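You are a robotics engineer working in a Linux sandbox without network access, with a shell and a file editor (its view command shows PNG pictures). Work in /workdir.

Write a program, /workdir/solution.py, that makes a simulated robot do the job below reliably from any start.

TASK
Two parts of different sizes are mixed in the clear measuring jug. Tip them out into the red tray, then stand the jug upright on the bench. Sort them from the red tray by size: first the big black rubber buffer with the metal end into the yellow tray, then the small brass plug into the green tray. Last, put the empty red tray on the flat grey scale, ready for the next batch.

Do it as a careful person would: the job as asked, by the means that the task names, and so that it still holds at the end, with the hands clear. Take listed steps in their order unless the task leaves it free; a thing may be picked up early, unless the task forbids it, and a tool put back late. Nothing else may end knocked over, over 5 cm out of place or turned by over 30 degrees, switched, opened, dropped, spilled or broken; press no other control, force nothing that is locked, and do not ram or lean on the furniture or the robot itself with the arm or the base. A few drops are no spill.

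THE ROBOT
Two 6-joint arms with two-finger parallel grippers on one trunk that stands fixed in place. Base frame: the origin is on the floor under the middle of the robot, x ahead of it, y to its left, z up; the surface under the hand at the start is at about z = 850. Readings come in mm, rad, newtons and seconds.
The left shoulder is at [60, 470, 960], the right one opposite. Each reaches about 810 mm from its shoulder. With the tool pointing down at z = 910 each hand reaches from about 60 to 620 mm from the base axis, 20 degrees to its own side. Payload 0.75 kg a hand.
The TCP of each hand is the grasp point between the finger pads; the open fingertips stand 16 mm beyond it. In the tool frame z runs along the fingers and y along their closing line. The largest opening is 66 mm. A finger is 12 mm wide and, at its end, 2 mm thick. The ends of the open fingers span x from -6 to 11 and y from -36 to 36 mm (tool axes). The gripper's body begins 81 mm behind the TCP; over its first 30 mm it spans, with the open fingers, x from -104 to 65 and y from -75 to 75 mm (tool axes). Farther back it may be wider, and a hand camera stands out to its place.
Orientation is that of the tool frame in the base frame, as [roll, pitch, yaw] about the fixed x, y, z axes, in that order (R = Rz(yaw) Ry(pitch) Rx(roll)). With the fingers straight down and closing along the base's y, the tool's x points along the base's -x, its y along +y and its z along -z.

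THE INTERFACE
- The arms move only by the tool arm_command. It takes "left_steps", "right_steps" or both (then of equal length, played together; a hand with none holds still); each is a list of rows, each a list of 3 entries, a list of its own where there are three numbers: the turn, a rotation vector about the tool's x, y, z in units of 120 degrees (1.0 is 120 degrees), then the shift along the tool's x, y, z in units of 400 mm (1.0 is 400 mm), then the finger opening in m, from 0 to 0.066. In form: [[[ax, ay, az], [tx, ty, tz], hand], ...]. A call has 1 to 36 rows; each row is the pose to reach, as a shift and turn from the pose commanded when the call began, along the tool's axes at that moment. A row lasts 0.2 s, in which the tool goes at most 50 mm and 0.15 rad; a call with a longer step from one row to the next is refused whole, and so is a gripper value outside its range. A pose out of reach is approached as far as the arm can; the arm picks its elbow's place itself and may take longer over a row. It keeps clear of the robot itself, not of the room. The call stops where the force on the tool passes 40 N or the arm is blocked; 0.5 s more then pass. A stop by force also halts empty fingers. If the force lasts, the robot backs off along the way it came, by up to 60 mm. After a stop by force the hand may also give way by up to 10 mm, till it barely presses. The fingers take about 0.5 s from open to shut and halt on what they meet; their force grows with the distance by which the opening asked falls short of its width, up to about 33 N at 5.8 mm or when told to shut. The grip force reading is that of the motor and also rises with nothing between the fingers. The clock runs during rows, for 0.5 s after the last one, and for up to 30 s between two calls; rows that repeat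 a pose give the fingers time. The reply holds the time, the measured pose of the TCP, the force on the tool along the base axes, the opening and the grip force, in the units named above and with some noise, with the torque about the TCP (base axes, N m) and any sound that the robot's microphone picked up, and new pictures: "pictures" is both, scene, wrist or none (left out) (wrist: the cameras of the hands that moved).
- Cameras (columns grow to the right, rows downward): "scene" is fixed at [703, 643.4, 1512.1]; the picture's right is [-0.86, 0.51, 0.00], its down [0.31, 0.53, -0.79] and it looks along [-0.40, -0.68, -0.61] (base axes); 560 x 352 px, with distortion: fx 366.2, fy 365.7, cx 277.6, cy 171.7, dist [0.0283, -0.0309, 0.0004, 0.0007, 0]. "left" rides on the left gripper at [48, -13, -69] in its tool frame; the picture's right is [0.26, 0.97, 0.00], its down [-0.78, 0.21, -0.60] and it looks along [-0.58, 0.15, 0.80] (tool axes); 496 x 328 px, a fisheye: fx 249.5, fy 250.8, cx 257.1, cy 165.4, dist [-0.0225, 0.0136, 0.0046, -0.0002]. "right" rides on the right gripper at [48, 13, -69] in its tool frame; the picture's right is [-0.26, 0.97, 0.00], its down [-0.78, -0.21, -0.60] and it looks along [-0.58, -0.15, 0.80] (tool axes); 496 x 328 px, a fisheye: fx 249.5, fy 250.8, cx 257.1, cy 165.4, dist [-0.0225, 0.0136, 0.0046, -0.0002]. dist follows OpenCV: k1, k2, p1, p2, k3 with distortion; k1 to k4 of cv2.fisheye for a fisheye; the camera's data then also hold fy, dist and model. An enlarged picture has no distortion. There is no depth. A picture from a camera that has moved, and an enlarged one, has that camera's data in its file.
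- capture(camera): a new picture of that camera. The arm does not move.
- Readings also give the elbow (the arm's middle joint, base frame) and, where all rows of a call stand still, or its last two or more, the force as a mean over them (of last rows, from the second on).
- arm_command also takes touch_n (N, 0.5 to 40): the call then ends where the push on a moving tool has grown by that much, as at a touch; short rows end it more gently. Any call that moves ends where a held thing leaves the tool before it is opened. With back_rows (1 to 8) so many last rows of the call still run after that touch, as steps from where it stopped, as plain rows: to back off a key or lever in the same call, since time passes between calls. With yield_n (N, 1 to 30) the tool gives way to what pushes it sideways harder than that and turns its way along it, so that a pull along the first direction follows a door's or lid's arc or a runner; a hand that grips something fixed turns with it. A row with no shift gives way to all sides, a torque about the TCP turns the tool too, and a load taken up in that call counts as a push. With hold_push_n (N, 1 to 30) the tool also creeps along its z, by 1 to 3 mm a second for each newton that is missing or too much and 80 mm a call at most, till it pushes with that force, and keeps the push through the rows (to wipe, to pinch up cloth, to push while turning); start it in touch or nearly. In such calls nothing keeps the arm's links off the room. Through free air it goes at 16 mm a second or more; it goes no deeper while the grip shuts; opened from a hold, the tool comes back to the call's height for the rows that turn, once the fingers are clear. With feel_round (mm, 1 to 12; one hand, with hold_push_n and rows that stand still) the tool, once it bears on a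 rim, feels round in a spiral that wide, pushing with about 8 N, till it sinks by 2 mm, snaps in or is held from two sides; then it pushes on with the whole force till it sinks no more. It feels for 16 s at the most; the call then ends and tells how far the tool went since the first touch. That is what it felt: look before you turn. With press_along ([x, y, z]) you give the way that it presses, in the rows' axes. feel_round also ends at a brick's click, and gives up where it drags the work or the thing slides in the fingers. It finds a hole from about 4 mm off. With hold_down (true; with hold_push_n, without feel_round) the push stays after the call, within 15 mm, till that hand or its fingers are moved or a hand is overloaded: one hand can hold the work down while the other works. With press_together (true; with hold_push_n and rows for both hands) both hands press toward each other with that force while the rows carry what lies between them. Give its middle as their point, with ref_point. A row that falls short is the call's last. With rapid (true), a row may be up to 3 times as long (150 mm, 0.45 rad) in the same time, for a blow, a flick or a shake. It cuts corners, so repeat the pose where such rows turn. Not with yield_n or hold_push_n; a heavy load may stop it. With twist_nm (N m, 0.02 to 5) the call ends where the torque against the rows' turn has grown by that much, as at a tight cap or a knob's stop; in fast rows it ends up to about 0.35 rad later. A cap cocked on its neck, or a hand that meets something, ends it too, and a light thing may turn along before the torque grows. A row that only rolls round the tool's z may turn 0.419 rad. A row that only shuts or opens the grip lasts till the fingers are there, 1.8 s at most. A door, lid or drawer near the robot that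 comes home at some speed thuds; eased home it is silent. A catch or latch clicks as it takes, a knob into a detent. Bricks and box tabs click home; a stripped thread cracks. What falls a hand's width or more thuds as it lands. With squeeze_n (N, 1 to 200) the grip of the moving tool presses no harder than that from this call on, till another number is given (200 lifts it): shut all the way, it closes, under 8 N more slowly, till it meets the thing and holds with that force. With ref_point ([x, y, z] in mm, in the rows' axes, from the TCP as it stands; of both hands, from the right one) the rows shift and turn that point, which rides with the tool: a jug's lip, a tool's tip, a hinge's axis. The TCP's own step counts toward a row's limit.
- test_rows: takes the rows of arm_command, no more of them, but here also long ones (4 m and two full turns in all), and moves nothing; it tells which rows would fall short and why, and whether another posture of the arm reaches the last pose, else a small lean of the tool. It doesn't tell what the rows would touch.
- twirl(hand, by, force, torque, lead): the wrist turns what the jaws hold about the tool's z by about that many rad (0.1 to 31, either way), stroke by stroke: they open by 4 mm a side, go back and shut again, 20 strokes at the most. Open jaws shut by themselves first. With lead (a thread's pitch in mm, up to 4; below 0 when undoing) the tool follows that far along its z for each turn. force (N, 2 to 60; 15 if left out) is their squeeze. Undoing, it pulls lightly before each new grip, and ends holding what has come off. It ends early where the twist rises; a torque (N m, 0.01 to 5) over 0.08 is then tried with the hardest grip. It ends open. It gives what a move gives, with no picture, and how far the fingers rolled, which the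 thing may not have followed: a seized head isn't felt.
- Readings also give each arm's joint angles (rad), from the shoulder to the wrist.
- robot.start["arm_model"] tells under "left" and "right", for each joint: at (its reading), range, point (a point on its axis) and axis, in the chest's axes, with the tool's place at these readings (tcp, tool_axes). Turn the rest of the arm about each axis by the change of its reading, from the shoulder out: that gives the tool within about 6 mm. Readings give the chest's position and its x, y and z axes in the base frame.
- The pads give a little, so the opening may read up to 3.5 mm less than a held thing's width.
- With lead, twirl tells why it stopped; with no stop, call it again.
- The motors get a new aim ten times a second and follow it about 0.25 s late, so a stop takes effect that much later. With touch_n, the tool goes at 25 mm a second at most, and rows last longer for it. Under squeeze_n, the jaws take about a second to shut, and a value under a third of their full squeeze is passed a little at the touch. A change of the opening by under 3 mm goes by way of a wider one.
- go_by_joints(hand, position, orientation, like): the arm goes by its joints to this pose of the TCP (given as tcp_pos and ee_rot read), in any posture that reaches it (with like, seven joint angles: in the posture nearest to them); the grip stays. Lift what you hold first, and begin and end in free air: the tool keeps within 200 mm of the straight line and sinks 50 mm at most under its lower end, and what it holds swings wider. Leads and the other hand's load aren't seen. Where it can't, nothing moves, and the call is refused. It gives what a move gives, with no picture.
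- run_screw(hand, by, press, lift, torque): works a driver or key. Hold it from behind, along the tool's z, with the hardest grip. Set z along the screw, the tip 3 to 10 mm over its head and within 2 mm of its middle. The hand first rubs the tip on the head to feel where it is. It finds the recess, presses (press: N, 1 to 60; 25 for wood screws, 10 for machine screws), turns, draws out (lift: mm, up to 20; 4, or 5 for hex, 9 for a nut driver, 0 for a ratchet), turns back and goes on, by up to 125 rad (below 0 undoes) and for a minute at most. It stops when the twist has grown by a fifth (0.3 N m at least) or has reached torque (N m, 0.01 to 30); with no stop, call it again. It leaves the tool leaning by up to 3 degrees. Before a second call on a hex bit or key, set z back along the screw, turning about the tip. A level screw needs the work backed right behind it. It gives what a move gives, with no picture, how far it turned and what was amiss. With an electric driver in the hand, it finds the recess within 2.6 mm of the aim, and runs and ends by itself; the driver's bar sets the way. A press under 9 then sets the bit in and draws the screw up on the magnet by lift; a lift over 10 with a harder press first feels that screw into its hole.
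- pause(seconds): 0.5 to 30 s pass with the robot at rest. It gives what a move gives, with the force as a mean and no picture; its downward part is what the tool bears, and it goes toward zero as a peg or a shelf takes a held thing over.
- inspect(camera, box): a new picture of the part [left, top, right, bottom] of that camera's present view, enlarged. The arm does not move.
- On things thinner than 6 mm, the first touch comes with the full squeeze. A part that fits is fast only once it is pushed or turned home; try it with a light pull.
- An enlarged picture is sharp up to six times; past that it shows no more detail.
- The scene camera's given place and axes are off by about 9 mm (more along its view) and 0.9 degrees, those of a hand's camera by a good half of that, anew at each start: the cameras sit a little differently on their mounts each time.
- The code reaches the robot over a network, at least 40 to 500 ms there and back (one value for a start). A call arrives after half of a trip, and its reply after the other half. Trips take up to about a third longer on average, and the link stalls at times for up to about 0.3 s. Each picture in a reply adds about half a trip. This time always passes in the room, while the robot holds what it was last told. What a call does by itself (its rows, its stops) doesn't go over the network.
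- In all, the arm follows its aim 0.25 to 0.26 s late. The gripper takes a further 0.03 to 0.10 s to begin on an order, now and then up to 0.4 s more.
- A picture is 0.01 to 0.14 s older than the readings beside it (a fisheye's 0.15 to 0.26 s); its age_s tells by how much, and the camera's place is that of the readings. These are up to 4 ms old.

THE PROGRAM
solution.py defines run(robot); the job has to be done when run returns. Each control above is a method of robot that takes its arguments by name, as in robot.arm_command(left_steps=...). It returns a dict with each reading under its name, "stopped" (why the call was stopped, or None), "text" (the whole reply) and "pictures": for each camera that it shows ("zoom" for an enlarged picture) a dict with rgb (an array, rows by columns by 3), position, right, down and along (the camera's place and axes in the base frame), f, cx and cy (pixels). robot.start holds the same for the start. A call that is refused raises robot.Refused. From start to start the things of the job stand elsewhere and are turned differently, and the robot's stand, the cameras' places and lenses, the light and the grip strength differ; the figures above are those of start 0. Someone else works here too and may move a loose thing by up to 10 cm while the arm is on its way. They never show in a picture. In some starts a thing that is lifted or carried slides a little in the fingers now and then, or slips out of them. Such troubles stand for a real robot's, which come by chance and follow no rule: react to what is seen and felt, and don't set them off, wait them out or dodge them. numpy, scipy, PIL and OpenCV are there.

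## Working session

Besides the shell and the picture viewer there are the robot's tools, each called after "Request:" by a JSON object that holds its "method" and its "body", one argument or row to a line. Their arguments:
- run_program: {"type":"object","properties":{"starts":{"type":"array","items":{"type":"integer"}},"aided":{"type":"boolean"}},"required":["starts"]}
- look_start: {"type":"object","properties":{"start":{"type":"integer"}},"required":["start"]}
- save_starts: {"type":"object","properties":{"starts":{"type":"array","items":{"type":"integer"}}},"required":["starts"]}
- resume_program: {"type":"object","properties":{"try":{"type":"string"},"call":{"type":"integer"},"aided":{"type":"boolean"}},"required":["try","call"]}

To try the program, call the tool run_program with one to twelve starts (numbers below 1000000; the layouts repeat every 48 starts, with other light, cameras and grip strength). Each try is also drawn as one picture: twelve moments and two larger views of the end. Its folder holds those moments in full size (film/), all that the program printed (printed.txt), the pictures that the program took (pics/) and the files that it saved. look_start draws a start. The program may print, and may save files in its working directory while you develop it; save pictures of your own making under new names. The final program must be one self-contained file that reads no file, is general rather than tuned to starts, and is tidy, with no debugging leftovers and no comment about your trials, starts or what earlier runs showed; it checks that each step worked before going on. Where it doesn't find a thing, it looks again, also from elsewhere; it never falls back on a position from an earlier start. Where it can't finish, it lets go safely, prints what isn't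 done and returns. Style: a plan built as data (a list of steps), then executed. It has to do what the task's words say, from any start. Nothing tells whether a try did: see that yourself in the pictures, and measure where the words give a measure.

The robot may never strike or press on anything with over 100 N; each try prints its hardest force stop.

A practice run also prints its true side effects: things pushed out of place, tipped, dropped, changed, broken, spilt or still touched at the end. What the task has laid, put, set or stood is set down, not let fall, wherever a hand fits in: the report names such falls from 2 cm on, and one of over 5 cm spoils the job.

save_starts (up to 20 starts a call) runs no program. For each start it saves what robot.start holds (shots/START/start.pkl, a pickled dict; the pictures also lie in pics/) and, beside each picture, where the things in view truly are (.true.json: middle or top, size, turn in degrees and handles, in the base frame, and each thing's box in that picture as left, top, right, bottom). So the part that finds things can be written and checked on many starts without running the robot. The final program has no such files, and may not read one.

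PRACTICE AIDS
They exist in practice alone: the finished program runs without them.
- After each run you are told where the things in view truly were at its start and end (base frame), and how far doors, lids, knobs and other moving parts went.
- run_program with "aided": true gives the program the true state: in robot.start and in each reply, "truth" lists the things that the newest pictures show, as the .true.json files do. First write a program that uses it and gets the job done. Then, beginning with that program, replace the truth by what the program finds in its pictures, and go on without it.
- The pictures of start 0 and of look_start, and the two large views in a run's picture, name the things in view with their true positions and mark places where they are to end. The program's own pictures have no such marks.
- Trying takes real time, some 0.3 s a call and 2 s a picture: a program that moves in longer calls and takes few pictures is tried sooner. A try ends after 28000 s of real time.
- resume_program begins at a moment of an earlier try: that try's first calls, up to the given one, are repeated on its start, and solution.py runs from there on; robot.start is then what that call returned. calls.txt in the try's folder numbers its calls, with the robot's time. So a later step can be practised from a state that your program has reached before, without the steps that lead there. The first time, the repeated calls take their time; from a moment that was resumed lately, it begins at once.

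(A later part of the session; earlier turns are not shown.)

```bash
cd /workdir; cat src/c_survey.py src/d_parts.py
```

```text
# ---------------------------------------------------------------- trays and calibration

TRAY_HALF, TRAY_HEIGHT, TRAY_WALL = np.array([85.0, 60.0]), 35.0, 3.0
TRAY_FLOOR = BENCH + 4.0
TRAY_CORNERS = np.array([(x, y, z) for x in (-85, 85) for y in (-60, 60) for z in (0, TRAY_HEIGHT)])
WORK_CORNER, WORK_SIZE = np.array([80.0, -520.0]), np.array([760.0, 1080.0])


def tray_outline(eye):
    """A tray's outline from an eye in its own frame: points, directions, normals, and which are feet."""
    rows = []
    for axis, side in itertools.product((0, 1), (1, -1)):
        outward, along = side * np.eye(3)[axis], np.eye(3)[1 - axis]
        ahead = eye @ outward - TRAY_HALF[axis]
        radius, z, inset = (3.0, 3.0, 0.8) if ahead > 0 else (1.5, 32.5, -0.15)
        bulge = radius * unit(np.array([eye[2] - z, -ahead]))
        edge = outward * (TRAY_HALF[axis] - inset - radius + bulge[0]) + UP * (z + bulge[1])
        half = TRAY_HALF[1 - axis] - 12
        rows += [[edge + s * along, along, outward, [ahead > 0] * 3] for s in np.arange(-half, half + 1, 8)]
    points, along, outward, foot = np.array(rows, float).transpose(1, 0, 2)
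    return points, along, outward, foot[:, 0] > 0


def tray_edges(view, name, place, height, reach):
    """Outline points of a tray (own frame) with the pixels, normals and weights found for them."""
    pose = standing(place, height)
    points, along, outward, foot = tray_outline(carry(inv(pose), view.pose[:3, 3]))
    pixels, normals = view.outline(carry(pose, points), along @ pose[:3, :3].T, outward @ pose[:3, :3].T)
    density = view.focal / norm(pose[:3, 3] - view.pose[:3, 3])
    strength, region = view.paints[name]
    found, pixels = view.snap(strength, pixels, normals, max(reach * density, 2), 3, region)
    others = sum(paint[1] for other, paint in view.paints.items() if other != name)
    found &= ~foot | (sample(others, pixels + max(3, 2 * density) * normals, 0) < 0.5)
    weights = np.where(foot, 0.5, 1.0) / np.hypot(0.25, 0.3 * density)
    return points[found], pixels[found], normals[found], weights[found]


def edge_misfit(view, edges, pose, camera=None):
    points, pixels, normals, weights = edges
    return ((view.project(carry(pose, points), camera) - pixels) * normals).sum(1) * weights


def tray_solid(margin=0.0):
    """Points along the edges of a tray, grown by a margin."""
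    side = np.linspace(-1, 1, 7)
    return np.array([(x * (TRAY_HALF[0] + margin), y * (TRAY_HALF[1] + margin), z) for x in side for y in side
                     for z in (0, TRAY_HEIGHT + margin) if max(abs(x), abs(y)) == 1])


def stray_paint(view, name, old, new):
    """The share of a tray's paint, seen at a new pose, that it could not show at its old one."""
    paint = view.paints[name][1] * view.plain * view.mask(carry(new, tray_solid()))
    return (paint * (1 - view.mask(carry(old, tray_solid(2))))).sum() / (paint.sum() + 1)


def spot_tray(view, name, expected, height):
    """The place (x, y, yaw) where a picture shows a tray; None if too little of it is seen."""
    cell, level = 4.0, height + TRAY_HEIGHT / 2
    shape = tuple((WORK_SIZE / cell).astype(int))
    painted = view.plan(view.paints[name][1] * view.plain, WORK_CORNER, shape, cell, level)
    if painted.sum() * cell ** 2 < 5000:
        return None
    bare = view.plan(view.plain, WORK_CORNER, shape, cell, level) - painted
    grid = np.stack(np.mgrid[:shape[0], :shape[1]], axis=-1) * cell + WORK_CORNER
    middle = np.average(grid.reshape(-1, 2), axis=0, weights=painted.ravel()) if expected is None else expected[:2]
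    sight = np.r_[middle, level] - view.pose[:3, 3]
    smear = np.clip(sight[:2] / abs(sight[2]), -2, 2) * TRAY_HEIGHT / 2
    distance = 0 if expected is None else norm(grid - expected[:2], axis=2)
    best = (-np.inf, None, 0)
    for yaw in (0 if expected is None else expected[2]) + rad(np.arange(-90, 90, 5)):
        corners = (TRAY_CORNERS @ turn_z(yaw).T)[:, :2]
        inner = np.zeros((81, 81), np.float32)
        fill_hull(inner, np.vstack([corners + smear, corners - smear])[:, ::-1] / cell + 40)
        rim = cv2.dilate(inner, np.ones((11, 11), np.uint8)) - inner
        covered = cv2.filter2D(painted, -1, inner - 1.5 * rim, borderType=cv2.BORDER_CONSTANT)
        score = (covered - 0.6 * cv2.filter2D(bare, -1, inner, borderType=cv2.BORDER_CONSTANT)) / inner.sum()
        if expected is not None:
            score -= 0.0005 * distance + 0.03 * abs(yaw - expected[2]) + (distance > 220)
        at = np.unravel_index(score.argmax(), shape)
        if score[at] > best[0]:
            best = (score[at], np.r_[grid[at], yaw], covered[at] / inner.sum())
    return best[1] if best[0] > 0.2 and best[2] > 0.3 else None


def fit_tray(view, name, expected, height=BENCH):
    """A tray's place and edges in one picture, with the camera taken as known; or None."""
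    place = spot_tray(view, name, expected, height)
    if place is None:
        return None
    for reach in (14, 8, 6):
        edges = tray_edges(view, name, place, height, reach)
        if len(edges[0]) < 16:
            return None
        for _ in range(3):
            misfit, slope = jacobian(lambda p: edge_misfit(view, edges, standing(p, height)), place, (0.1, 0.1, 1e-3))
            weighted = slope.T / (1 + (misfit / reach) ** 2)
            place = place - np.linalg.solve(weighted @ slope + np.diag([0.1, 0.1, 300]), weighted @ misfit)
    return place, edges


class Survey:
    """One Gaussian estimate of the arms' joint offsets, the cameras' mounts and the trays' places."""

    SLOTS = {"left": slice(0, 12), "right": slice(12, 24), "scene": slice(24, 30),
             "red": slice(30, 33), "green": slice(33, 36), "yellow": slice(36, 39), "jitter": slice(39, 45)}
    ARM_DOUBT = [3, 3, 6, 0.006, 0.006, 0.008, 0.025, 0.025, 0.03, 0.05, 0.05, 0.05]
    SCENE_DOUBT = [5, 5, 10, 0.01, 0.01, 0.01]
    TRAY_DOUBT = [100, 100, 1]
    JITTER_DOUBT = [0.5, 0.5, 0.8, 0.002, 0.002, 0.002]
    TRAYS = ("red", "green", "yellow")

    def __init__(self, start):
        self.doubt = np.r_[self.ARM_DOUBT * 2, self.SCENE_DOUBT, self.TRAY_DOUBT * 3, self.JITTER_DOUBT]
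        self.state, self.spread = np.zeros(len(self.doubt)), np.diag(self.doubt ** 2)
        self.given_mounts = {hand: inv(read_pose(start, hand)) @ camera_pose(start["pictures"][hand]) for hand in SIDE}
        self.known, self.seen, self.moved = set(), set(), set()
        self.heights = dict.fromkeys(self.TRAYS, BENCH)

    def offsets(self, hand):
        return self.state[self.SLOTS[hand]][6:]

    def mounts(self):
        return {hand: self.given_mounts[hand] @ nudge(self.state[self.SLOTS[hand]]) for hand in SIDE}

    def tray(self, name):
        return standing(self.state[self.SLOTS[name]], self.heights[name])

    def camera(self, view, state):
        own, pose = state[self.SLOTS[view.camera]], view.given
        if view.camera in SIDE:
            q = view.arms[view.camera]
            pose = forward(view.camera, q + own[6:]) @ inv(forward(view.camera, q)) @ pose
        return pose @ nudge(own) @ nudge(state[self.SLOTS["jitter"]])

    def view(self, camera, picture, reading):
        view = View(camera, picture, reading, self.mounts())
        view.pose = self.camera(view, self.state)
        return view

    def freed(self, state, spread, name, value):
        """Copies of an estimate in which all that was known of one slot is given up."""
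        state, spread, slot = state.copy(), spread.copy(), self.SLOTS[name]
        spread[slot, :] = spread[:, slot] = 0
        spread[slot, slot] = np.diag(self.doubt[slot] ** 2)
        state[slot] = value
        return state, spread

    def loosen(self, name, by):
        """Allow for a tray having been nudged by about so many mm."""
        slot = self.SLOTS[name]
        self.spread[slot, slot] += np.diag([by, by, by / 80]) ** 2

    def put(self, name, pose):
        """Note that a tray has been left at about this pose."""
        self.state, self.spread = self.freed(self.state, self.spread, name, place_of(pose))
        self.heights[name] = pose[2, 3]

    def solve(self, misfit, names, prior, spread, scales, begin=None):
        """Robust update from a misfit that depends on the named slots: state, spread and cost."""
        active = np.concatenate([np.arange(len(prior))[self.SLOTS[name]] for name in names])
        state, firmness = (prior if begin is None else begin).copy(), inv(spread)

        def of_active(values):
            trial = state.copy()
            trial[active] = values
            return misfit(trial)

        for scale in scales:
            value, slope = jacobian(of_active, state[active], self.doubt[active] * 1e-3)
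            weighted = 0.15 * slope.T / (1 + (value / scale) ** 2)
            total, pull = firmness.copy(), firmness @ (state - prior)
            total[np.ix_(active, active)] += weighted @ slope
            pull[active] += weighted @ value
            state = state - np.linalg.solve(total, pull)
        cost = 0.6 * np.log1p((misfit(state) / 2) ** 2).sum() + (state - prior) @ firmness @ (state - prior)
        return state, inv(total), cost

    def learn_mount(self, view):
        """Find where a hand's camera sits from the outline of its open fingers."""
        hand, slot = view.camera, self.SLOTS[view.camera]
        shape, density = finger_outline(view.gaps[hand]), view.focal / 100

        def contrast(shift):
            pixels, normals = view.outline(*shape, self.given_mounts[hand] @ frame(position=shift))
            outer, inner = (sample(view.brightness, pixels + s * density * normals) for s in (1, -1))
            return np.nansum(np.clip(outer - inner, -1, 0.7))

        state = self.state.copy()
        across, along = np.arange(-12, 13, 2), np.arange(-24, 25, 4)
        state[slot][:3] = max(itertools.product(across, across, along), key=contrast)
        for reach in (3, 1.5, 1):
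            pixels, normals = view.outline(*shape, self.given_mounts[hand] @ nudge(state[slot]))
            found, pixels = view.snap(-view.brightness, pixels, normals, reach * density, 0.08)
            edges = shape[0][found], pixels[found], normals[found], 10 / density

            def misfit(trial):
                return edge_misfit(view, edges, np.eye(4), self.given_mounts[hand] @ nudge(trial[slot]))

            state, spread, _ = self.solve(misfit, [hand], self.state, self.spread, (4 * reach, 2 * reach), state)
        if (abs(misfit(state)) < 3).sum() < 0.6 * len(found):
            return False
        self.state, self.spread = state, spread
        self.known.add(hand)
        return True

    def learn(self, view, names=TRAYS):
        """Take in the trays that a picture shows; `seen` and `moved` tell which."""
        fits = {name: fit_tray(view, name, self.state[self.SLOTS[name]] if name in self.known else None,
                               self.heights[name]) for name in names}
        fits = {name: fit for name, fit in fits.items() if fit is not None}
        edges = {name: fit[1] for name, fit in fits.items()}
        self.seen, self.moved = set(fits), set()
        if not fits:
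            return view

        def misfit(trial):
            camera = self.camera(view, trial)
            return np.concatenate([edge_misfit(view, found, standing(trial[self.SLOTS[name]], self.heights[name]), camera)
                                   for name, found in edges.items()])

        active, outcomes = [view.camera, "jitter", *fits], []
        familiar = [name for name in fits if name in self.known]
        for count in range(len(familiar) + 1):
            for moved in itertools.combinations(familiar, count):
                prior = self.state, self.spread
                for name in set(moved) | (set(fits) - self.known):
                    prior = self.freed(*prior, name, fits[name][0])
                state, _, cost = self.solve(misfit, active, *prior, (200, 30, 6, 2))
                outcomes.append((cost + 30 * count, state, prior, moved))
            if min(outcome[0] for outcome in outcomes) < 30 * (count + 1):
                break
        _, state, prior, moved = min(outcomes, key=lambda outcome: outcome[0])
        view.pose = self.camera(view, state)
        misread = [name for name in moved if stray_paint(
            view, name, self.tray(name), standing(state[self.SLOTS[name]], self.heights[name])) < 0.015]
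        if misread:
            view.pose = self.camera(view, self.state)
            return self.learn(view, [name for name in fits if name not in misread])
        for reach in (4, 2):
            view.pose = self.camera(view, state)
            edges = {name: tray_edges(view, name, state[self.SLOTS[name]], self.heights[name], reach) for name in fits}
            state, spread, _ = self.solve(misfit, active, *prior, (3, 2), state)
        view.pose = self.camera(view, state)
        self.state, self.spread = self.freed(state, spread, "jitter", 0)
        self.known |= set(fits)
        self.moved = set(moved)
        return view


# ---------------------------------------------------------------- finding the parts

Rod = namedtuple("Rod", "material radius low high sides")
PARTS = {"buffer": [Rod("rubber", 20, -25, 3, 24), Rod("mirror", 19, 3, 5, 24), Rod("metal", 4, 5, 25, 12)],
         "plug": [Rod("brass", 15.6, -15, -3, 6), Rod("brass", 12, -3, 15, 24)]}
PART_POINTS = {name: np.vstack([ring(rod.radius, z, rod.sides) for rod in rods for z in (rod.low, rod.high)])
               for name, rods in PARTS.items()}


def resting(name, axes, place, floor):
    """A part's pose with these axes, over a place (x, y) and touching a floor."""
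    return frame(axes, (place[0], place[1], floor - (PART_POINTS[name] @ axes[2]).min()))


def part_evidence(view, trays):
    """A view's materials, without what the trays hide or mimic."""
    inside = view.mask(*(carry(pose, tray_solid(-TRAY_WALL) + TRAY_WALL * UP)[1::2] for pose in trays.values()))
    outside = view.mask(*(carry(pose, tray_solid()) for pose in trays.values())) * (1 - inside)
    yellow = view.mask(*(carry(pose, tray_solid(3)) for name, pose in trays.items() if name == "yellow"))
    seen = view.materials
    evidence = {"brass": np.where(yellow > 0, -0.1, seen["brass"]),
                "rubber": np.where(inside > 0, seen["rubber"], seen["black"]) - yellow * seen["brass"].clip(0),
                "metal": np.minimum(seen["metal"], inside), "mirror": np.minimum(seen["mirror"], inside)}
    return {"shown": view.clear * (1 - 0.7 * outside),
            **{name: np.where((outside > 0) & (image < 0), 0.3 * image, image) for name, image in evidence.items()}}


def part_match(view, evidence, name, pose):
    """How much (mm2) of a part's silhouette looks as it should, less what does not; and how much shows."""
    eye = (view.pose[:3, 3] - pose[:3, 3]) @ pose[:3, :3]
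    pixels = view.project(carry(pose, PART_POINTS[name]))
    low = np.maximum(pixels.min(0), 0).astype(int)
    high = np.minimum(pixels.max(0) + 2, view.rgb.shape[1::-1]).astype(int)
    if (high <= low).any():
        return 0.0, 0.0
    rods, window = PARTS[name], np.s_[low[1]:high[1], low[0]:high[0]]
    labels, first = np.zeros((high - low)[::-1], np.uint8), np.cumsum([0] + [2 * rod.sides for rod in rods])
    for k in sorted(range(len(rods)), key=lambda k: -abs(2 * eye[2] - rods[k].low - rods[k].high)):
        fill_hull(labels, pixels[first[k]:first[k + 1]] - low, k + 1)
    match = sum(evidence[rod.material][window][labels == k + 1].sum() for k, rod in enumerate(rods))
    pixel_area = eye @ eye / view.focal ** 2
    return match * pixel_area, evidence["shown"][window][labels > 0].sum() * pixel_area


def spot_part(views, trays, name, middle, reach):
    """Places (x, y) within reach of a middle where something like the part shows, the best first."""
    cell, radius = 2.0, {"buffer": 19, "plug": 14}[name]
    corner, shape = middle[:2] - reach - 40, (int(reach + 40),) * 2
    plan = sum(view.plan(part_evidence(view, trays)[PARTS[name][0].material].clip(0), corner, shape, cell, TRAY_FLOOR + radius)
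               for view in views) / len(views)
    grid = np.stack(np.mgrid[:shape[0], :shape[1]], axis=-1) * cell + corner
    score = (blur(plan, 0.5 * radius / cell) - blur(plan, 1.5 * radius / cell)) * (norm(grid - middle[:2], axis=2) < reach)
    peaks = (score == cv2.dilate(score, np.ones((15, 15), np.uint8))) & (score > 0.15)
    return list(grid[peaks][np.argsort(-score[peaks])])


def fit_part(views, trays, name, place, known=None):
    """A part's pose near a place, and how well (up to 1) the views bear it out."""
    evidence = [part_evidence(view, trays) for view in views]
    floor = floor_at(trays, place)

    def pose_of(axes, values):
        return shifted(resting(name, axes @ turn(values[3:]), values, floor), abs(values[2]) * UP)

    def score(axes, values):
        pose = pose_of(axes, values)
        return np.mean([part_match(*pair, name, pose)[0] for pair in zip(views, evidence)]) - 8 * pose[2, 3]

    tries = [turn_z(azimuth) @ turn_y(rad(tilt)) for tilt, count in ((0, 1), (180, 1), (90, 12), (60, 6), (125, 6))
             for azimuth in np.arange(count) * 2 * np.pi / count] if known is None else [known[:3, :3]]
    start = np.r_[place[:2], 0, 0, 0, 0]
    rough = [(*climb(lambda v: score(axes, v), start, (4, 4, 0, 0, 0, 0), 1), axes) for axes in tries]
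    fine = [(*climb(lambda v: score(axes, v), values, (2, 2, 2, 0.16, 0.16, 0.4 * (name == "plug"))), axes)
            for _, values, axes in sorted(rough, key=lambda item: -item[0])[:4]]
    _, values, axes = max(fine, key=lambda item: item[0])
    pose = pose_of(axes, values)
    match, area = np.sum([part_match(*pair, name, pose) for pair in zip(views, evidence)], axis=0)
    return pose, match / max(area, 300 * len(views))


def depth_in(tray, place):
    """How far a place lies inside a tray's inner walls; below 0 outside them."""
    return (TRAY_HALF - TRAY_WALL - abs(carry(inv(tray), np.r_[place[:2], BENCH])[:2])).min()


def floor_at(trays, place):
    return TRAY_FLOOR if any(depth_in(pose, place) > 0 for pose in trays.values()) else BENCH
```

```bash
cd /workdir; cat src/e_shapes.py src/g_arm.py
```

```text
# ---------------------------------------------------------------- finding the jug and the scale

JUG_HEIGHT = 145.0
JUG_BODY = np.vstack([ring(49.5, 0), ring(55, 75), ring(60, 145), [(73, 0, 145)]])
JUG_HANDLE = np.array(list(itertools.product((-100, -55), (-11, 11), (35, 85, 133))), float)
HANDLE_PATH = np.array([(-62, 0, 130), (-78, 0, 130), (-90, 0, 124), (-95.5, 0, 108), (-94.4, 0, 75), (-93.2, 0, 38)])
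SCALE_TOP, SCALE_BUTTON = BENCH + 18, np.array([-104.0, -55.0, 0])


def stroke(corners, step):
    """Points and directions along a line through the corners."""
    corners = np.asarray(corners, float)
    lengths = np.r_[0, np.cumsum(norm(np.diff(corners, axis=0), axis=1))]
    marks = np.linspace(0, lengths[-1], round(lengths[-1] / step) + 1)
    ends = np.stack([np.interp(marks, lengths, column) for column in corners.T], axis=1)
    return np.stack([(ends[1:] + ends[:-1]) / 2, unit(np.diff(ends, axis=0))])


def loop(corners, step=4):
    return stroke(np.vstack([corners, corners[:1]]), step)


def rounded(low, high, radius):
    """The corners of a level rectangle with rounded corners."""
    arcs = ring(radius, 0, 32).reshape(4, 8, 3)
    (x0, y0), (x1, y1) = np.add(low, radius), np.subtract(high, radius)
    return np.vstack([arc + (x, y, 0) for arc, (x, y) in zip(arcs, ((x1, y1), (x0, y1), (x0, y0), (x1, y0)))])


JUG_RINGS = [loop(ring(40.5, 2, 48), 6), loop(ring(48.7, 2, 48), 8), loop(ring(59, 145, 48), 7)]
SCALE_LINES = np.hstack([loop(rounded((-128, -85), (92, 85), 20), 6), loop(rounded((-117, -30), (-93, 30), 0.5), 3),
                         loop(ring(10, 0) + SCALE_BUTTON, 3)])


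def spot_shape(views, lines, height, yaws, middle, reach):
    """Places (x, y, yaw) near a middle where the views' edges follow some level lines, the best first."""
    cell = 2.0
    half = int(max(norm(line[0][:, :2], axis=1).max() for line in lines) / cell) + 2
    corner, shape = middle[:2] - reach - half * cell, (int(2 * reach / cell) + 2 * half,) * 2
    fields = {}
    for z in {line[0][0, 2] for line in lines}:
        fields[z] = 0
        for view in views:
            density = view.focal / norm(np.r_[middle[:2], height] - view.pose[:3, 3])
            rgb, valid = (view.plan(image, corner, shape, cell, height + z)
                          for image in (blur(view.rgb, 0.4 * cell * density), view.clear))
            fields[z] = fields[z] + edge_field(rgb, valid)
    scores = np.zeros((len(yaws), *shape), np.float32)
    for score, yaw in zip(scores, yaws):
        for line in lines:
            points, along = line @ turn_z(yaw).T
            kernel, field = np.zeros((2 * half + 1,) * 2, np.complex64), fields[points[0, 2]]
            np.add.at(kernel, tuple((points[:, :2] / cell + half).round().astype(int).T), -(along @ [1j, 1, 0]) ** 2)
            score += sum(cv2.filter2D(part(field), -1, part(kernel), borderType=cv2.BORDER_CONSTANT)
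                         for part in (np.real, np.imag))
    best = scores.max(0)
    grid = np.stack(np.mgrid[:shape[0], :shape[1]], axis=-1) * cell + corner
    peaks = (best == cv2.dilate(best, np.ones((15, 15), np.uint8))) & (norm(grid - middle[:2], axis=2) < reach)
    places = np.c_[grid[peaks], np.asarray(yaws)[scores.argmax(0)[peaks]]]
    return list(places[np.argsort(-best[peaks])])


def line_support(view, pose, lines_from, unseen=0.3):
    """The mean support for a thing's lines, which may depend on the eye's place; unseen ones count a little against it."""
    points, along = lines_from(carry(inv(pose), view.pose[:3, 3]))
    support, visible = view.support(carry(pose, points), along @ pose[:3, :3].T)
    return support @ visible / (8 + visible.sum() + unseen * (1 - visible).sum())


def body_lines(eye):
    """The jug's rings and its flanks as seen from an eye, all in the jug's frame."""
    lines, bearing = list(JUG_RINGS), np.arctan2(eye[1], eye[0])
    cosine = (49.5 + eye[2] * 9.5 / 145) / norm(eye[:2])
    if cosine < 0.95:
        for flank in (turn_z(bearing + side * np.arccos(cosine))[:, 0] for side in (1, -1)):
            lines.append(stroke([50 * flank + 8 * UP, 57.5 * flank + 125 * UP], 6))
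    return np.hstack(lines)


def handle_lines(eye):
    """The outline of the jug's handle as seen from an eye, both in the jug's frame."""
    middle, along = stroke(HANDLE_PATH, 4)
    normal, wide = unit(np.cross(along, eye - middle)), np.array([0.0, 1.0, 0.0])
    thick, wide = 5.4 * np.cross(wide, along), 11.3 * wide
    across = unit(np.stack([(normal * thick).sum(1), normal @ wide], axis=1))
    edge = across[:, :1] * thick + across[:, 1:] * wide
    return np.stack([np.vstack([middle + edge, middle - edge]), np.vstack([along, along])])


def jug_lines(eye):
    return np.hstack([body_lines(eye), handle_lines(eye)])


def refit_jug(view, place, firmness=(0, 0, 0)):
    """The support for the jug near a place, and its (x, y, yaw); firmness holds it there, in its own axes."""
    def support(change):
        pose = standing(place) @ standing(change, 0)
        return line_support(view, pose, jug_lines) - np.dot(firmness, np.square(change))

    grid = sorted(itertools.product(range(-9, 10, 3), range(-9, 10, 3), [0]), key=support)
    best, change = max((climb(support, at, (1.5, 1.5, 0.03), 1) for at in grid[-3:]), key=lambda fit: fit[0])
    return best, place_of(standing(place) @ standing(change, 0))


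def spot_jug(view, middle, reach):
    """The support for the likeliest jug within reach of a middle, and its (x, y, yaw)."""
    fits = [(0.0, None)]
    for place in spot_shape([view], JUG_RINGS, BENCH, [0.0], middle, reach)[:4]:
        _, place = climb(lambda at: line_support(view, standing(at), body_lines), place, (3, 3, 0), 2)
        fits.append(refit_jug(view, max((np.r_[place[:2], yaw] for yaw in rad(np.arange(0, 360, 1.5))),
                                        key=lambda at: line_support(view, standing(at), handle_lines))))
    return max(fits, key=lambda fit: fit[0])


def refit_scale(view, place, unseen=0.3):
    """The support for the scale near a place, and (x, y, yaw) of its pan."""
    def support(at):
        return line_support(view, standing(at, SCALE_TOP), lambda eye: SCALE_LINES, unseen)

    grid = sorted(place + np.array(list(itertools.product((-6, -3, 0, 3, 6), (-6, -3, 0, 3, 6), [0]))), key=support)
    return max((climb(support, at, (2, 2, 0.03), 2) for at in grid[-2:]), key=lambda fit: fit[0])


def spot_scale(view, middle, reach):
    """The support for the likeliest scale within reach of a middle, and (x, y, yaw) of its pan."""
    places = spot_shape([view], [SCALE_LINES], SCALE_TOP, rad(np.arange(0, 360, 4)), middle, reach)[:4]
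    return max([(0.0, None)] + [refit_scale(view, place) for place in places], key=lambda fit: fit[0])
# ---------------------------------------------------------------- moving and looking

HOVER = 55.0
Load = namedtuple("Load", "name held points home")   # pose and points in the tool frame; the tool's pose when taken


class Slipped(Trouble):
    """What a hand held has left it."""


def lag(hand, q, way):
    """How far friction and weight keep each joint from its command after it moved the given way."""
    tool, elbow, wrist = skeleton(hand, q)
    radii = [norm((point - shoulder(hand))[:2]) for point in (elbow, wrist, carry(tool, (0, 0, -110)))]
    load = np.dot(radii, (0.0069, 0.0029, 0.0088))
    rising = np.array([-0.0015, -0.002, -0.008, -0.003, -0.003, -0.004])
    falling = np.array([0.0015, 0.0043 * load, 0.004, 0.003, 0.003, 0.004])
    return (rising + falling) / 2 + way * (rising - falling) / 2


def heading_to(hand, point):
    return np.arctan2(*(point[:2] - shoulder(hand)[:2])[::-1])


def backed(pose, by):
    """A tool pose drawn back along the fingers."""
    return pose @ frame(position=(0, 0, -by))


class Arm:
    """Moves one hand through true poses, allowing for joint offsets, friction and sag."""

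    def __init__(self, cell, hand):
        self.cell, self.hand, self.gap, self.load = cell, hand, OPEN, None
        self.command = read_pose(cell.reading, hand)
        self.wanted = read_joints(cell.reading, hand)
        self.way, self.bias = np.zeros(6), np.zeros(6)

    @property
    def offsets(self):
        return self.cell.survey.offsets(self.hand)

    @property
    def pose(self):
        """Where the tool is."""
        return forward(self.hand, read_joints(self.cell.reading, self.hand) + self.offsets)

    @property
    def aim(self):
        """Where the tool was last sent."""
        return forward(self.hand, self.wanted + self.offsets)

    @property
    def shortfall(self):
        return norm(self.pose[:3, 3] - self.aim[:3, 3])

    @property
    def opening(self):
        return self.cell.reading[self.hand + "_finger_gap"]

    def joints(self, pose):
        q = inverse(self.hand, pose)
        if q is None:
            raise Trouble(f"a pose is out of the {self.hand} arm's reach")
        return q - self.offsets

    def comfort(self, pose, extra=np.zeros((0, 3))):
        """Up to 1 for a pose well in reach and clear of the room; below 0 for one that will not do."""
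        slack = ease(self.hand, pose)
        if slack <= 0.02:
            return -1.0
        points = np.vstack([arm_points(self.hand, inverse(self.hand, pose)), carry(pose, extra)])
        return min(slack / 0.25, (self.cell.headroom(points) - 4) / 15, (self.cell.leeway(points) + 30) / 40, 1.0)

    def effort(self, pose):
        return abs(inverse(self.hand, pose) - self.wanted).sum()

    def send(self, path, gaps, **options):
        """Run through joint readings, a row each. If stopped, returns how many of them were passed."""
        steps, last, way, command = [], self.wanted, self.way, self.command
        for index, (q, gap) in enumerate(zip(path, gaps)):
            way = np.where(abs(q - last) > 4e-4, np.sign(q - last), way)
            target = forward(self.hand, q - lag(self.hand, q, way) - self.bias)
            steps += [(pose, gap, q, way, index) for pose in between(command, target, 48, 0.145)]
            last, command = q, target
        while steps:
            chunk, steps = steps[:36], steps[36:]
            changes = [inv(self.command) @ step[0] for step in chunk]
            rows = [[(turn_vector(change[:3, :3]) / rad(120)).tolist(), (change[:3, 3] / 400).tolist(),
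                     float(np.clip(step[1], 0, OPEN)) / 1000] for change, step in zip(changes, chunk)]
            self.cell.reading = self.cell.robot.arm_command(**{self.hand + "_steps": rows}, **options)
            self.command, self.gap, self.wanted, self.way, _ = chunk[-1]
            if self.cell.reading["stopped"]:
                self.wanted = read_joints(self.cell.reading, self.hand)
                _, self.gap, _, self.way, index = min(chunk, key=lambda step: abs(step[2] - self.wanted).sum())
                self.command = forward(self.hand, self.wanted - lag(self.hand, self.wanted, 0) - self.bias)
                return index
        return None

    def feel_load(self):
        if self.load and (self.opening < 0.8 or "left the tool" in (self.cell.reading["stopped"] or "")):
            raise Slipped(f"it slipped from the {self.hand} hand")

    def follow(self, poses, touching=False):
        """Go through poses. In free air, joint friction can pass for a push: a stop is tried once more, slowly."""
        path, stops = [self.joints(pose) for pose in poses], []
        while (passed := self.send(path + path[-1:], [self.gap] * (len(path) + 1))) is not None:
            self.feel_load()
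            if touching or len(stops) > 2 or any(norm(self.pose[:3, 3] - stop) < 10 for stop in stops):
                raise Trouble(f"the {self.hand} arm met something")
            stops.append(self.pose[:3, 3])
            path = path[min(passed, len(path) - 1):]
            path = [*np.linspace(self.wanted, path[0], 4)[1:],
                    *(q for a, b in zip(path, path[1:]) for q in ((a + b) / 2, b))]
        self.feel_load()
        if not touching:
            self.bias = np.clip(self.bias + read_joints(self.cell.reading, self.hand) - self.wanted, -0.05, 0.05)

    def line(self, pose, step=25, touching=False):
        """Go straight to a pose, by so many mm a row."""
        self.follow(between(self.aim, pose, step), touching)

    def within_reach(self, pose):
        """The pose, drawn towards the shoulder as far as need be."""
        inward = unit(shoulder(self.hand) - pose[:3, 3]) * [1, 1, 0]
        drawn = (shifted(pose, by * inward) for by in range(0, 200, 8))
        return next((trial for trial in drawn if ease(self.hand, trial) > 0), pose)

    def travel(self, goal):
        """Go to a pose, no higher than it takes to pass over what stands on the way."""
        start, first, last = self.aim[:3, 3], self.wanted + self.offsets, self.joints(goal) + self.offsets
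        count = int(np.ceil(max(norm(goal[:3, 3] - start) / 30, abs(last - first).max() / 0.11, 1)))
        tip = np.vstack([fingers(self.gap)] + ([self.load.points] if self.load else []))
        poses = [self.within_reach(frame(forward(self.hand, q)[:3, :3], place))
                 for q, place in zip(np.linspace(first, last, count + 1), np.linspace(start, goal[:3, 3], count + 1))]
        needs = np.array([12 - self.cell.headroom(np.vstack([arm_points(self.hand, self.joints(pose) + self.offsets),
                                                             carry(pose, tip)])) for pose in poses])
        apart = abs(np.arange(count + 1) - np.arange(count + 1)[:, None])
        lifts = (needs - 25 * (apart - 1).clip(0)).max(1).clip(0)
        poses = [self.within_reach(shifted(pose, lift * UP)) for pose, lift in zip(poses, lifts)]
        self.follow(between(self.aim, poses[0], 20) + poses[1:] + between(poses[-1], goal, 20))

    def park(self):
        """Stand by, high up in front of the shoulder."""
        goal = frame(leaning(0, 0.1), shoulder(self.hand) + (220, 0, 190))
        if norm(self.aim[:3, 3] - goal[:3, 3]) > 60:
            self.travel(goal)

    def vantage(self, point, distance, like=-UP, unlike=None):
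        """The handiest pose whose camera sees a point, along a sight like one and unlike another; or None."""
        side, best = SIDE[self.hand], (-np.inf, None)
        eye, aside = np.array([48.0, -13 * side, -69]), turn_z(-0.26 * side) @ turn_y(-0.38)
        for swerve, lean, roll in itertools.product(np.linspace(-1.2, 1.2, 7), np.arange(0.1, 0.9, 0.15),
                                                    rad(np.arange(0, 360, 30))):
            sight = leaning(heading_to(self.hand, point) + swerve, lean, roll)
            axes = sight @ aside.T
            pose = frame(axes, point - distance * sight[:, 2] - axes @ eye)
            if (comfort := self.comfort(pose, fingers(OPEN))) > 0.15:
                fresh = 0 if unlike is None else min(norm(sight[:, 2] - unlike), 0.55)
                merit = min(comfort, 0.7) - 0.8 * norm(sight[:, 2] - like) + 2 * fresh - 0.04 * self.effort(pose)
                best = max(best, (merit, pose), key=lambda item: item[0])
        return best[1]

    def grip(self, gap, rows=1):
        """Set the fingers, gradually over so many rows."""
        gaps = list(np.linspace(self.opening, gap, rows + 1)[1:]) + [gap] * 2
        if self.send([self.wanted] * len(gaps), gaps) is not None:
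            self.send([self.wanted] * 3, [gap] * 3)

    def close_in(self, pose, gap, least, most):
        """Bring the fingers, at a gap, to a pose along their length, and shut them on something so wide."""
        self.grip(gap)
        for by in (38, 22, 10):
            self.line(backed(pose, by), 8)
        self.line(pose, 4, touching=True)
        if self.shortfall > 7:
            raise Trouble(f"the {self.hand} fingers came down on something")
        self.grip(0, 3)
        if not least < self.opening < most:
            raise Trouble(f"the {self.hand} fingers missed their hold")

    def withdraw(self):
        """Draw the loosened fingers back along their length and open them."""
        self.line(self.within_reach(backed(self.aim, HOVER)), 10)
        self.grip(OPEN)

    def take(self, name, pose, points):
        """Note that the fingers hold a thing that has this pose and these points in its own frame."""
        held = inv(self.pose) @ pose
        self.load = Load(name, held, carry(held, points), self.pose)

    def put_down(self, goal, gap):
        """Lower the load till the tool is at a pose, or the load stands sooner, and open to a gap."""
        self.travel(shifted(goal, 30 * UP))
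        self.line(shifted(goal, 15 * UP), 6)
        try:
            self.line(goal, 4, touching=True)
        except Slipped:
            raise
        except Trouble:
            pass
        self.load = None
        self.grip(gap, 3)
        self.withdraw()


class Cell:
    """The robot, its newest readings and what its pictures have shown."""

    def __init__(self, robot):
        self.robot, self.reading = robot, robot.start
        self.survey = Survey(robot.start)
        self.arms = {hand: Arm(self, hand) for hand in SIDE}
        self.jug = self.scale = None

    @property
    def carried(self):
        return {arm.load.name: arm for arm in self.arms.values() if arm.load}

    @property
    def trays(self):
        """The poses of the trays that have been seen and are not in a hand."""
        return {name: self.survey.tray(name) for name in Survey.TRAYS
                if name in self.survey.known and name not in self.carried}

    def headroom(self, points):
        """The least height of the points over the scale, the trays and the jug."""
        level = np.full(len(points), SCALE_TOP + 4)
        for pose in self.trays.values():
            over = (abs((points - pose[:3, 3]) @ pose[:3, :2]) < TRAY_HALF + 20).all(1)
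            level[over] = np.maximum(level[over], pose[2, 3] + TRAY_HEIGHT)
        if self.jug is not None:
            x, y = ((points - self.jug[:3, 3]) @ self.jug[:3, :2]).T
            level[np.hypot(x - x.clip(-40, 10), y) < 80] = BENCH + JUG_HEIGHT + 5
        return (points[:, 2] - level).min()

    def leeway(self, points):
        """How far the points keep inside the area between the robot and the job's things, where nothing tall stands."""
        corners = [shoulder("left"), shoulder("right"), (NEAR, 0, 0)]
        corners += [carry(pose, TRAY_CORNERS) for pose in self.trays.values()]
        corners += [carry(pose, ring(70, 0, 8)) for pose in (self.jug, self.scale) if pose is not None]
        sides = ConvexHull(np.vstack(corners)[:, :2]).equations
        return np.maximum(-(points[:, :2] @ sides[:, :2].T + sides[:, 2]).max(1), NEAR - points[:, 0]).min()

    def use(self, hand):
        """The arm, once the other one is out of its way."""
        if not self.arms[OTHER[hand]].load:
            self.arms[OTHER[hand]].park()
        return self.arms[hand]

    def look(self, camera):
        """A new picture, from which the trays' places and the calibration are brought up to date."""
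        view = self.survey.view(camera, self.robot.capture(camera=camera)["pictures"][camera], self.reading)
        loads = [carry(arm.pose, arm.load.points) for arm in self.carried.values()]
        view.blind(loads + [carry(self.jug, solid) for solid in (JUG_BODY, JUG_HANDLE) if self.jug is not None])
        self.survey.learn(view, [name for name in Survey.TRAYS if name not in self.carried])
        view.blind(loads)
        return view

    def enlarge(self, view, points):
        """An enlarged picture of these points, from where the view was just taken."""
        picture = self.robot.inspect(camera=view.camera, box=box_around(view, points))["pictures"]["zoom"]
        close = self.survey.view(view.camera, picture, self.reading)
        close.pose, close.grey = view.pose @ inv(view.given) @ close.given, view.grey
        return close

    def look_at(self, point, distance, hand=None, **sight):
        """A view of a point from a free hand: the given one or else the nearer, if it can."""
        for name in sorted(SIDE, key=lambda name: (name != hand, norm(shoulder(name) - point))):
            for further in (0, 70, 140):
                pose = None if self.arms[name].load else self.arms[name].vantage(point, distance + further, **sight)
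                if pose is not None:
                    self.use(name).travel(pose)
                    return self.look(name)
        raise Trouble("no camera can be brought to see a place")
```

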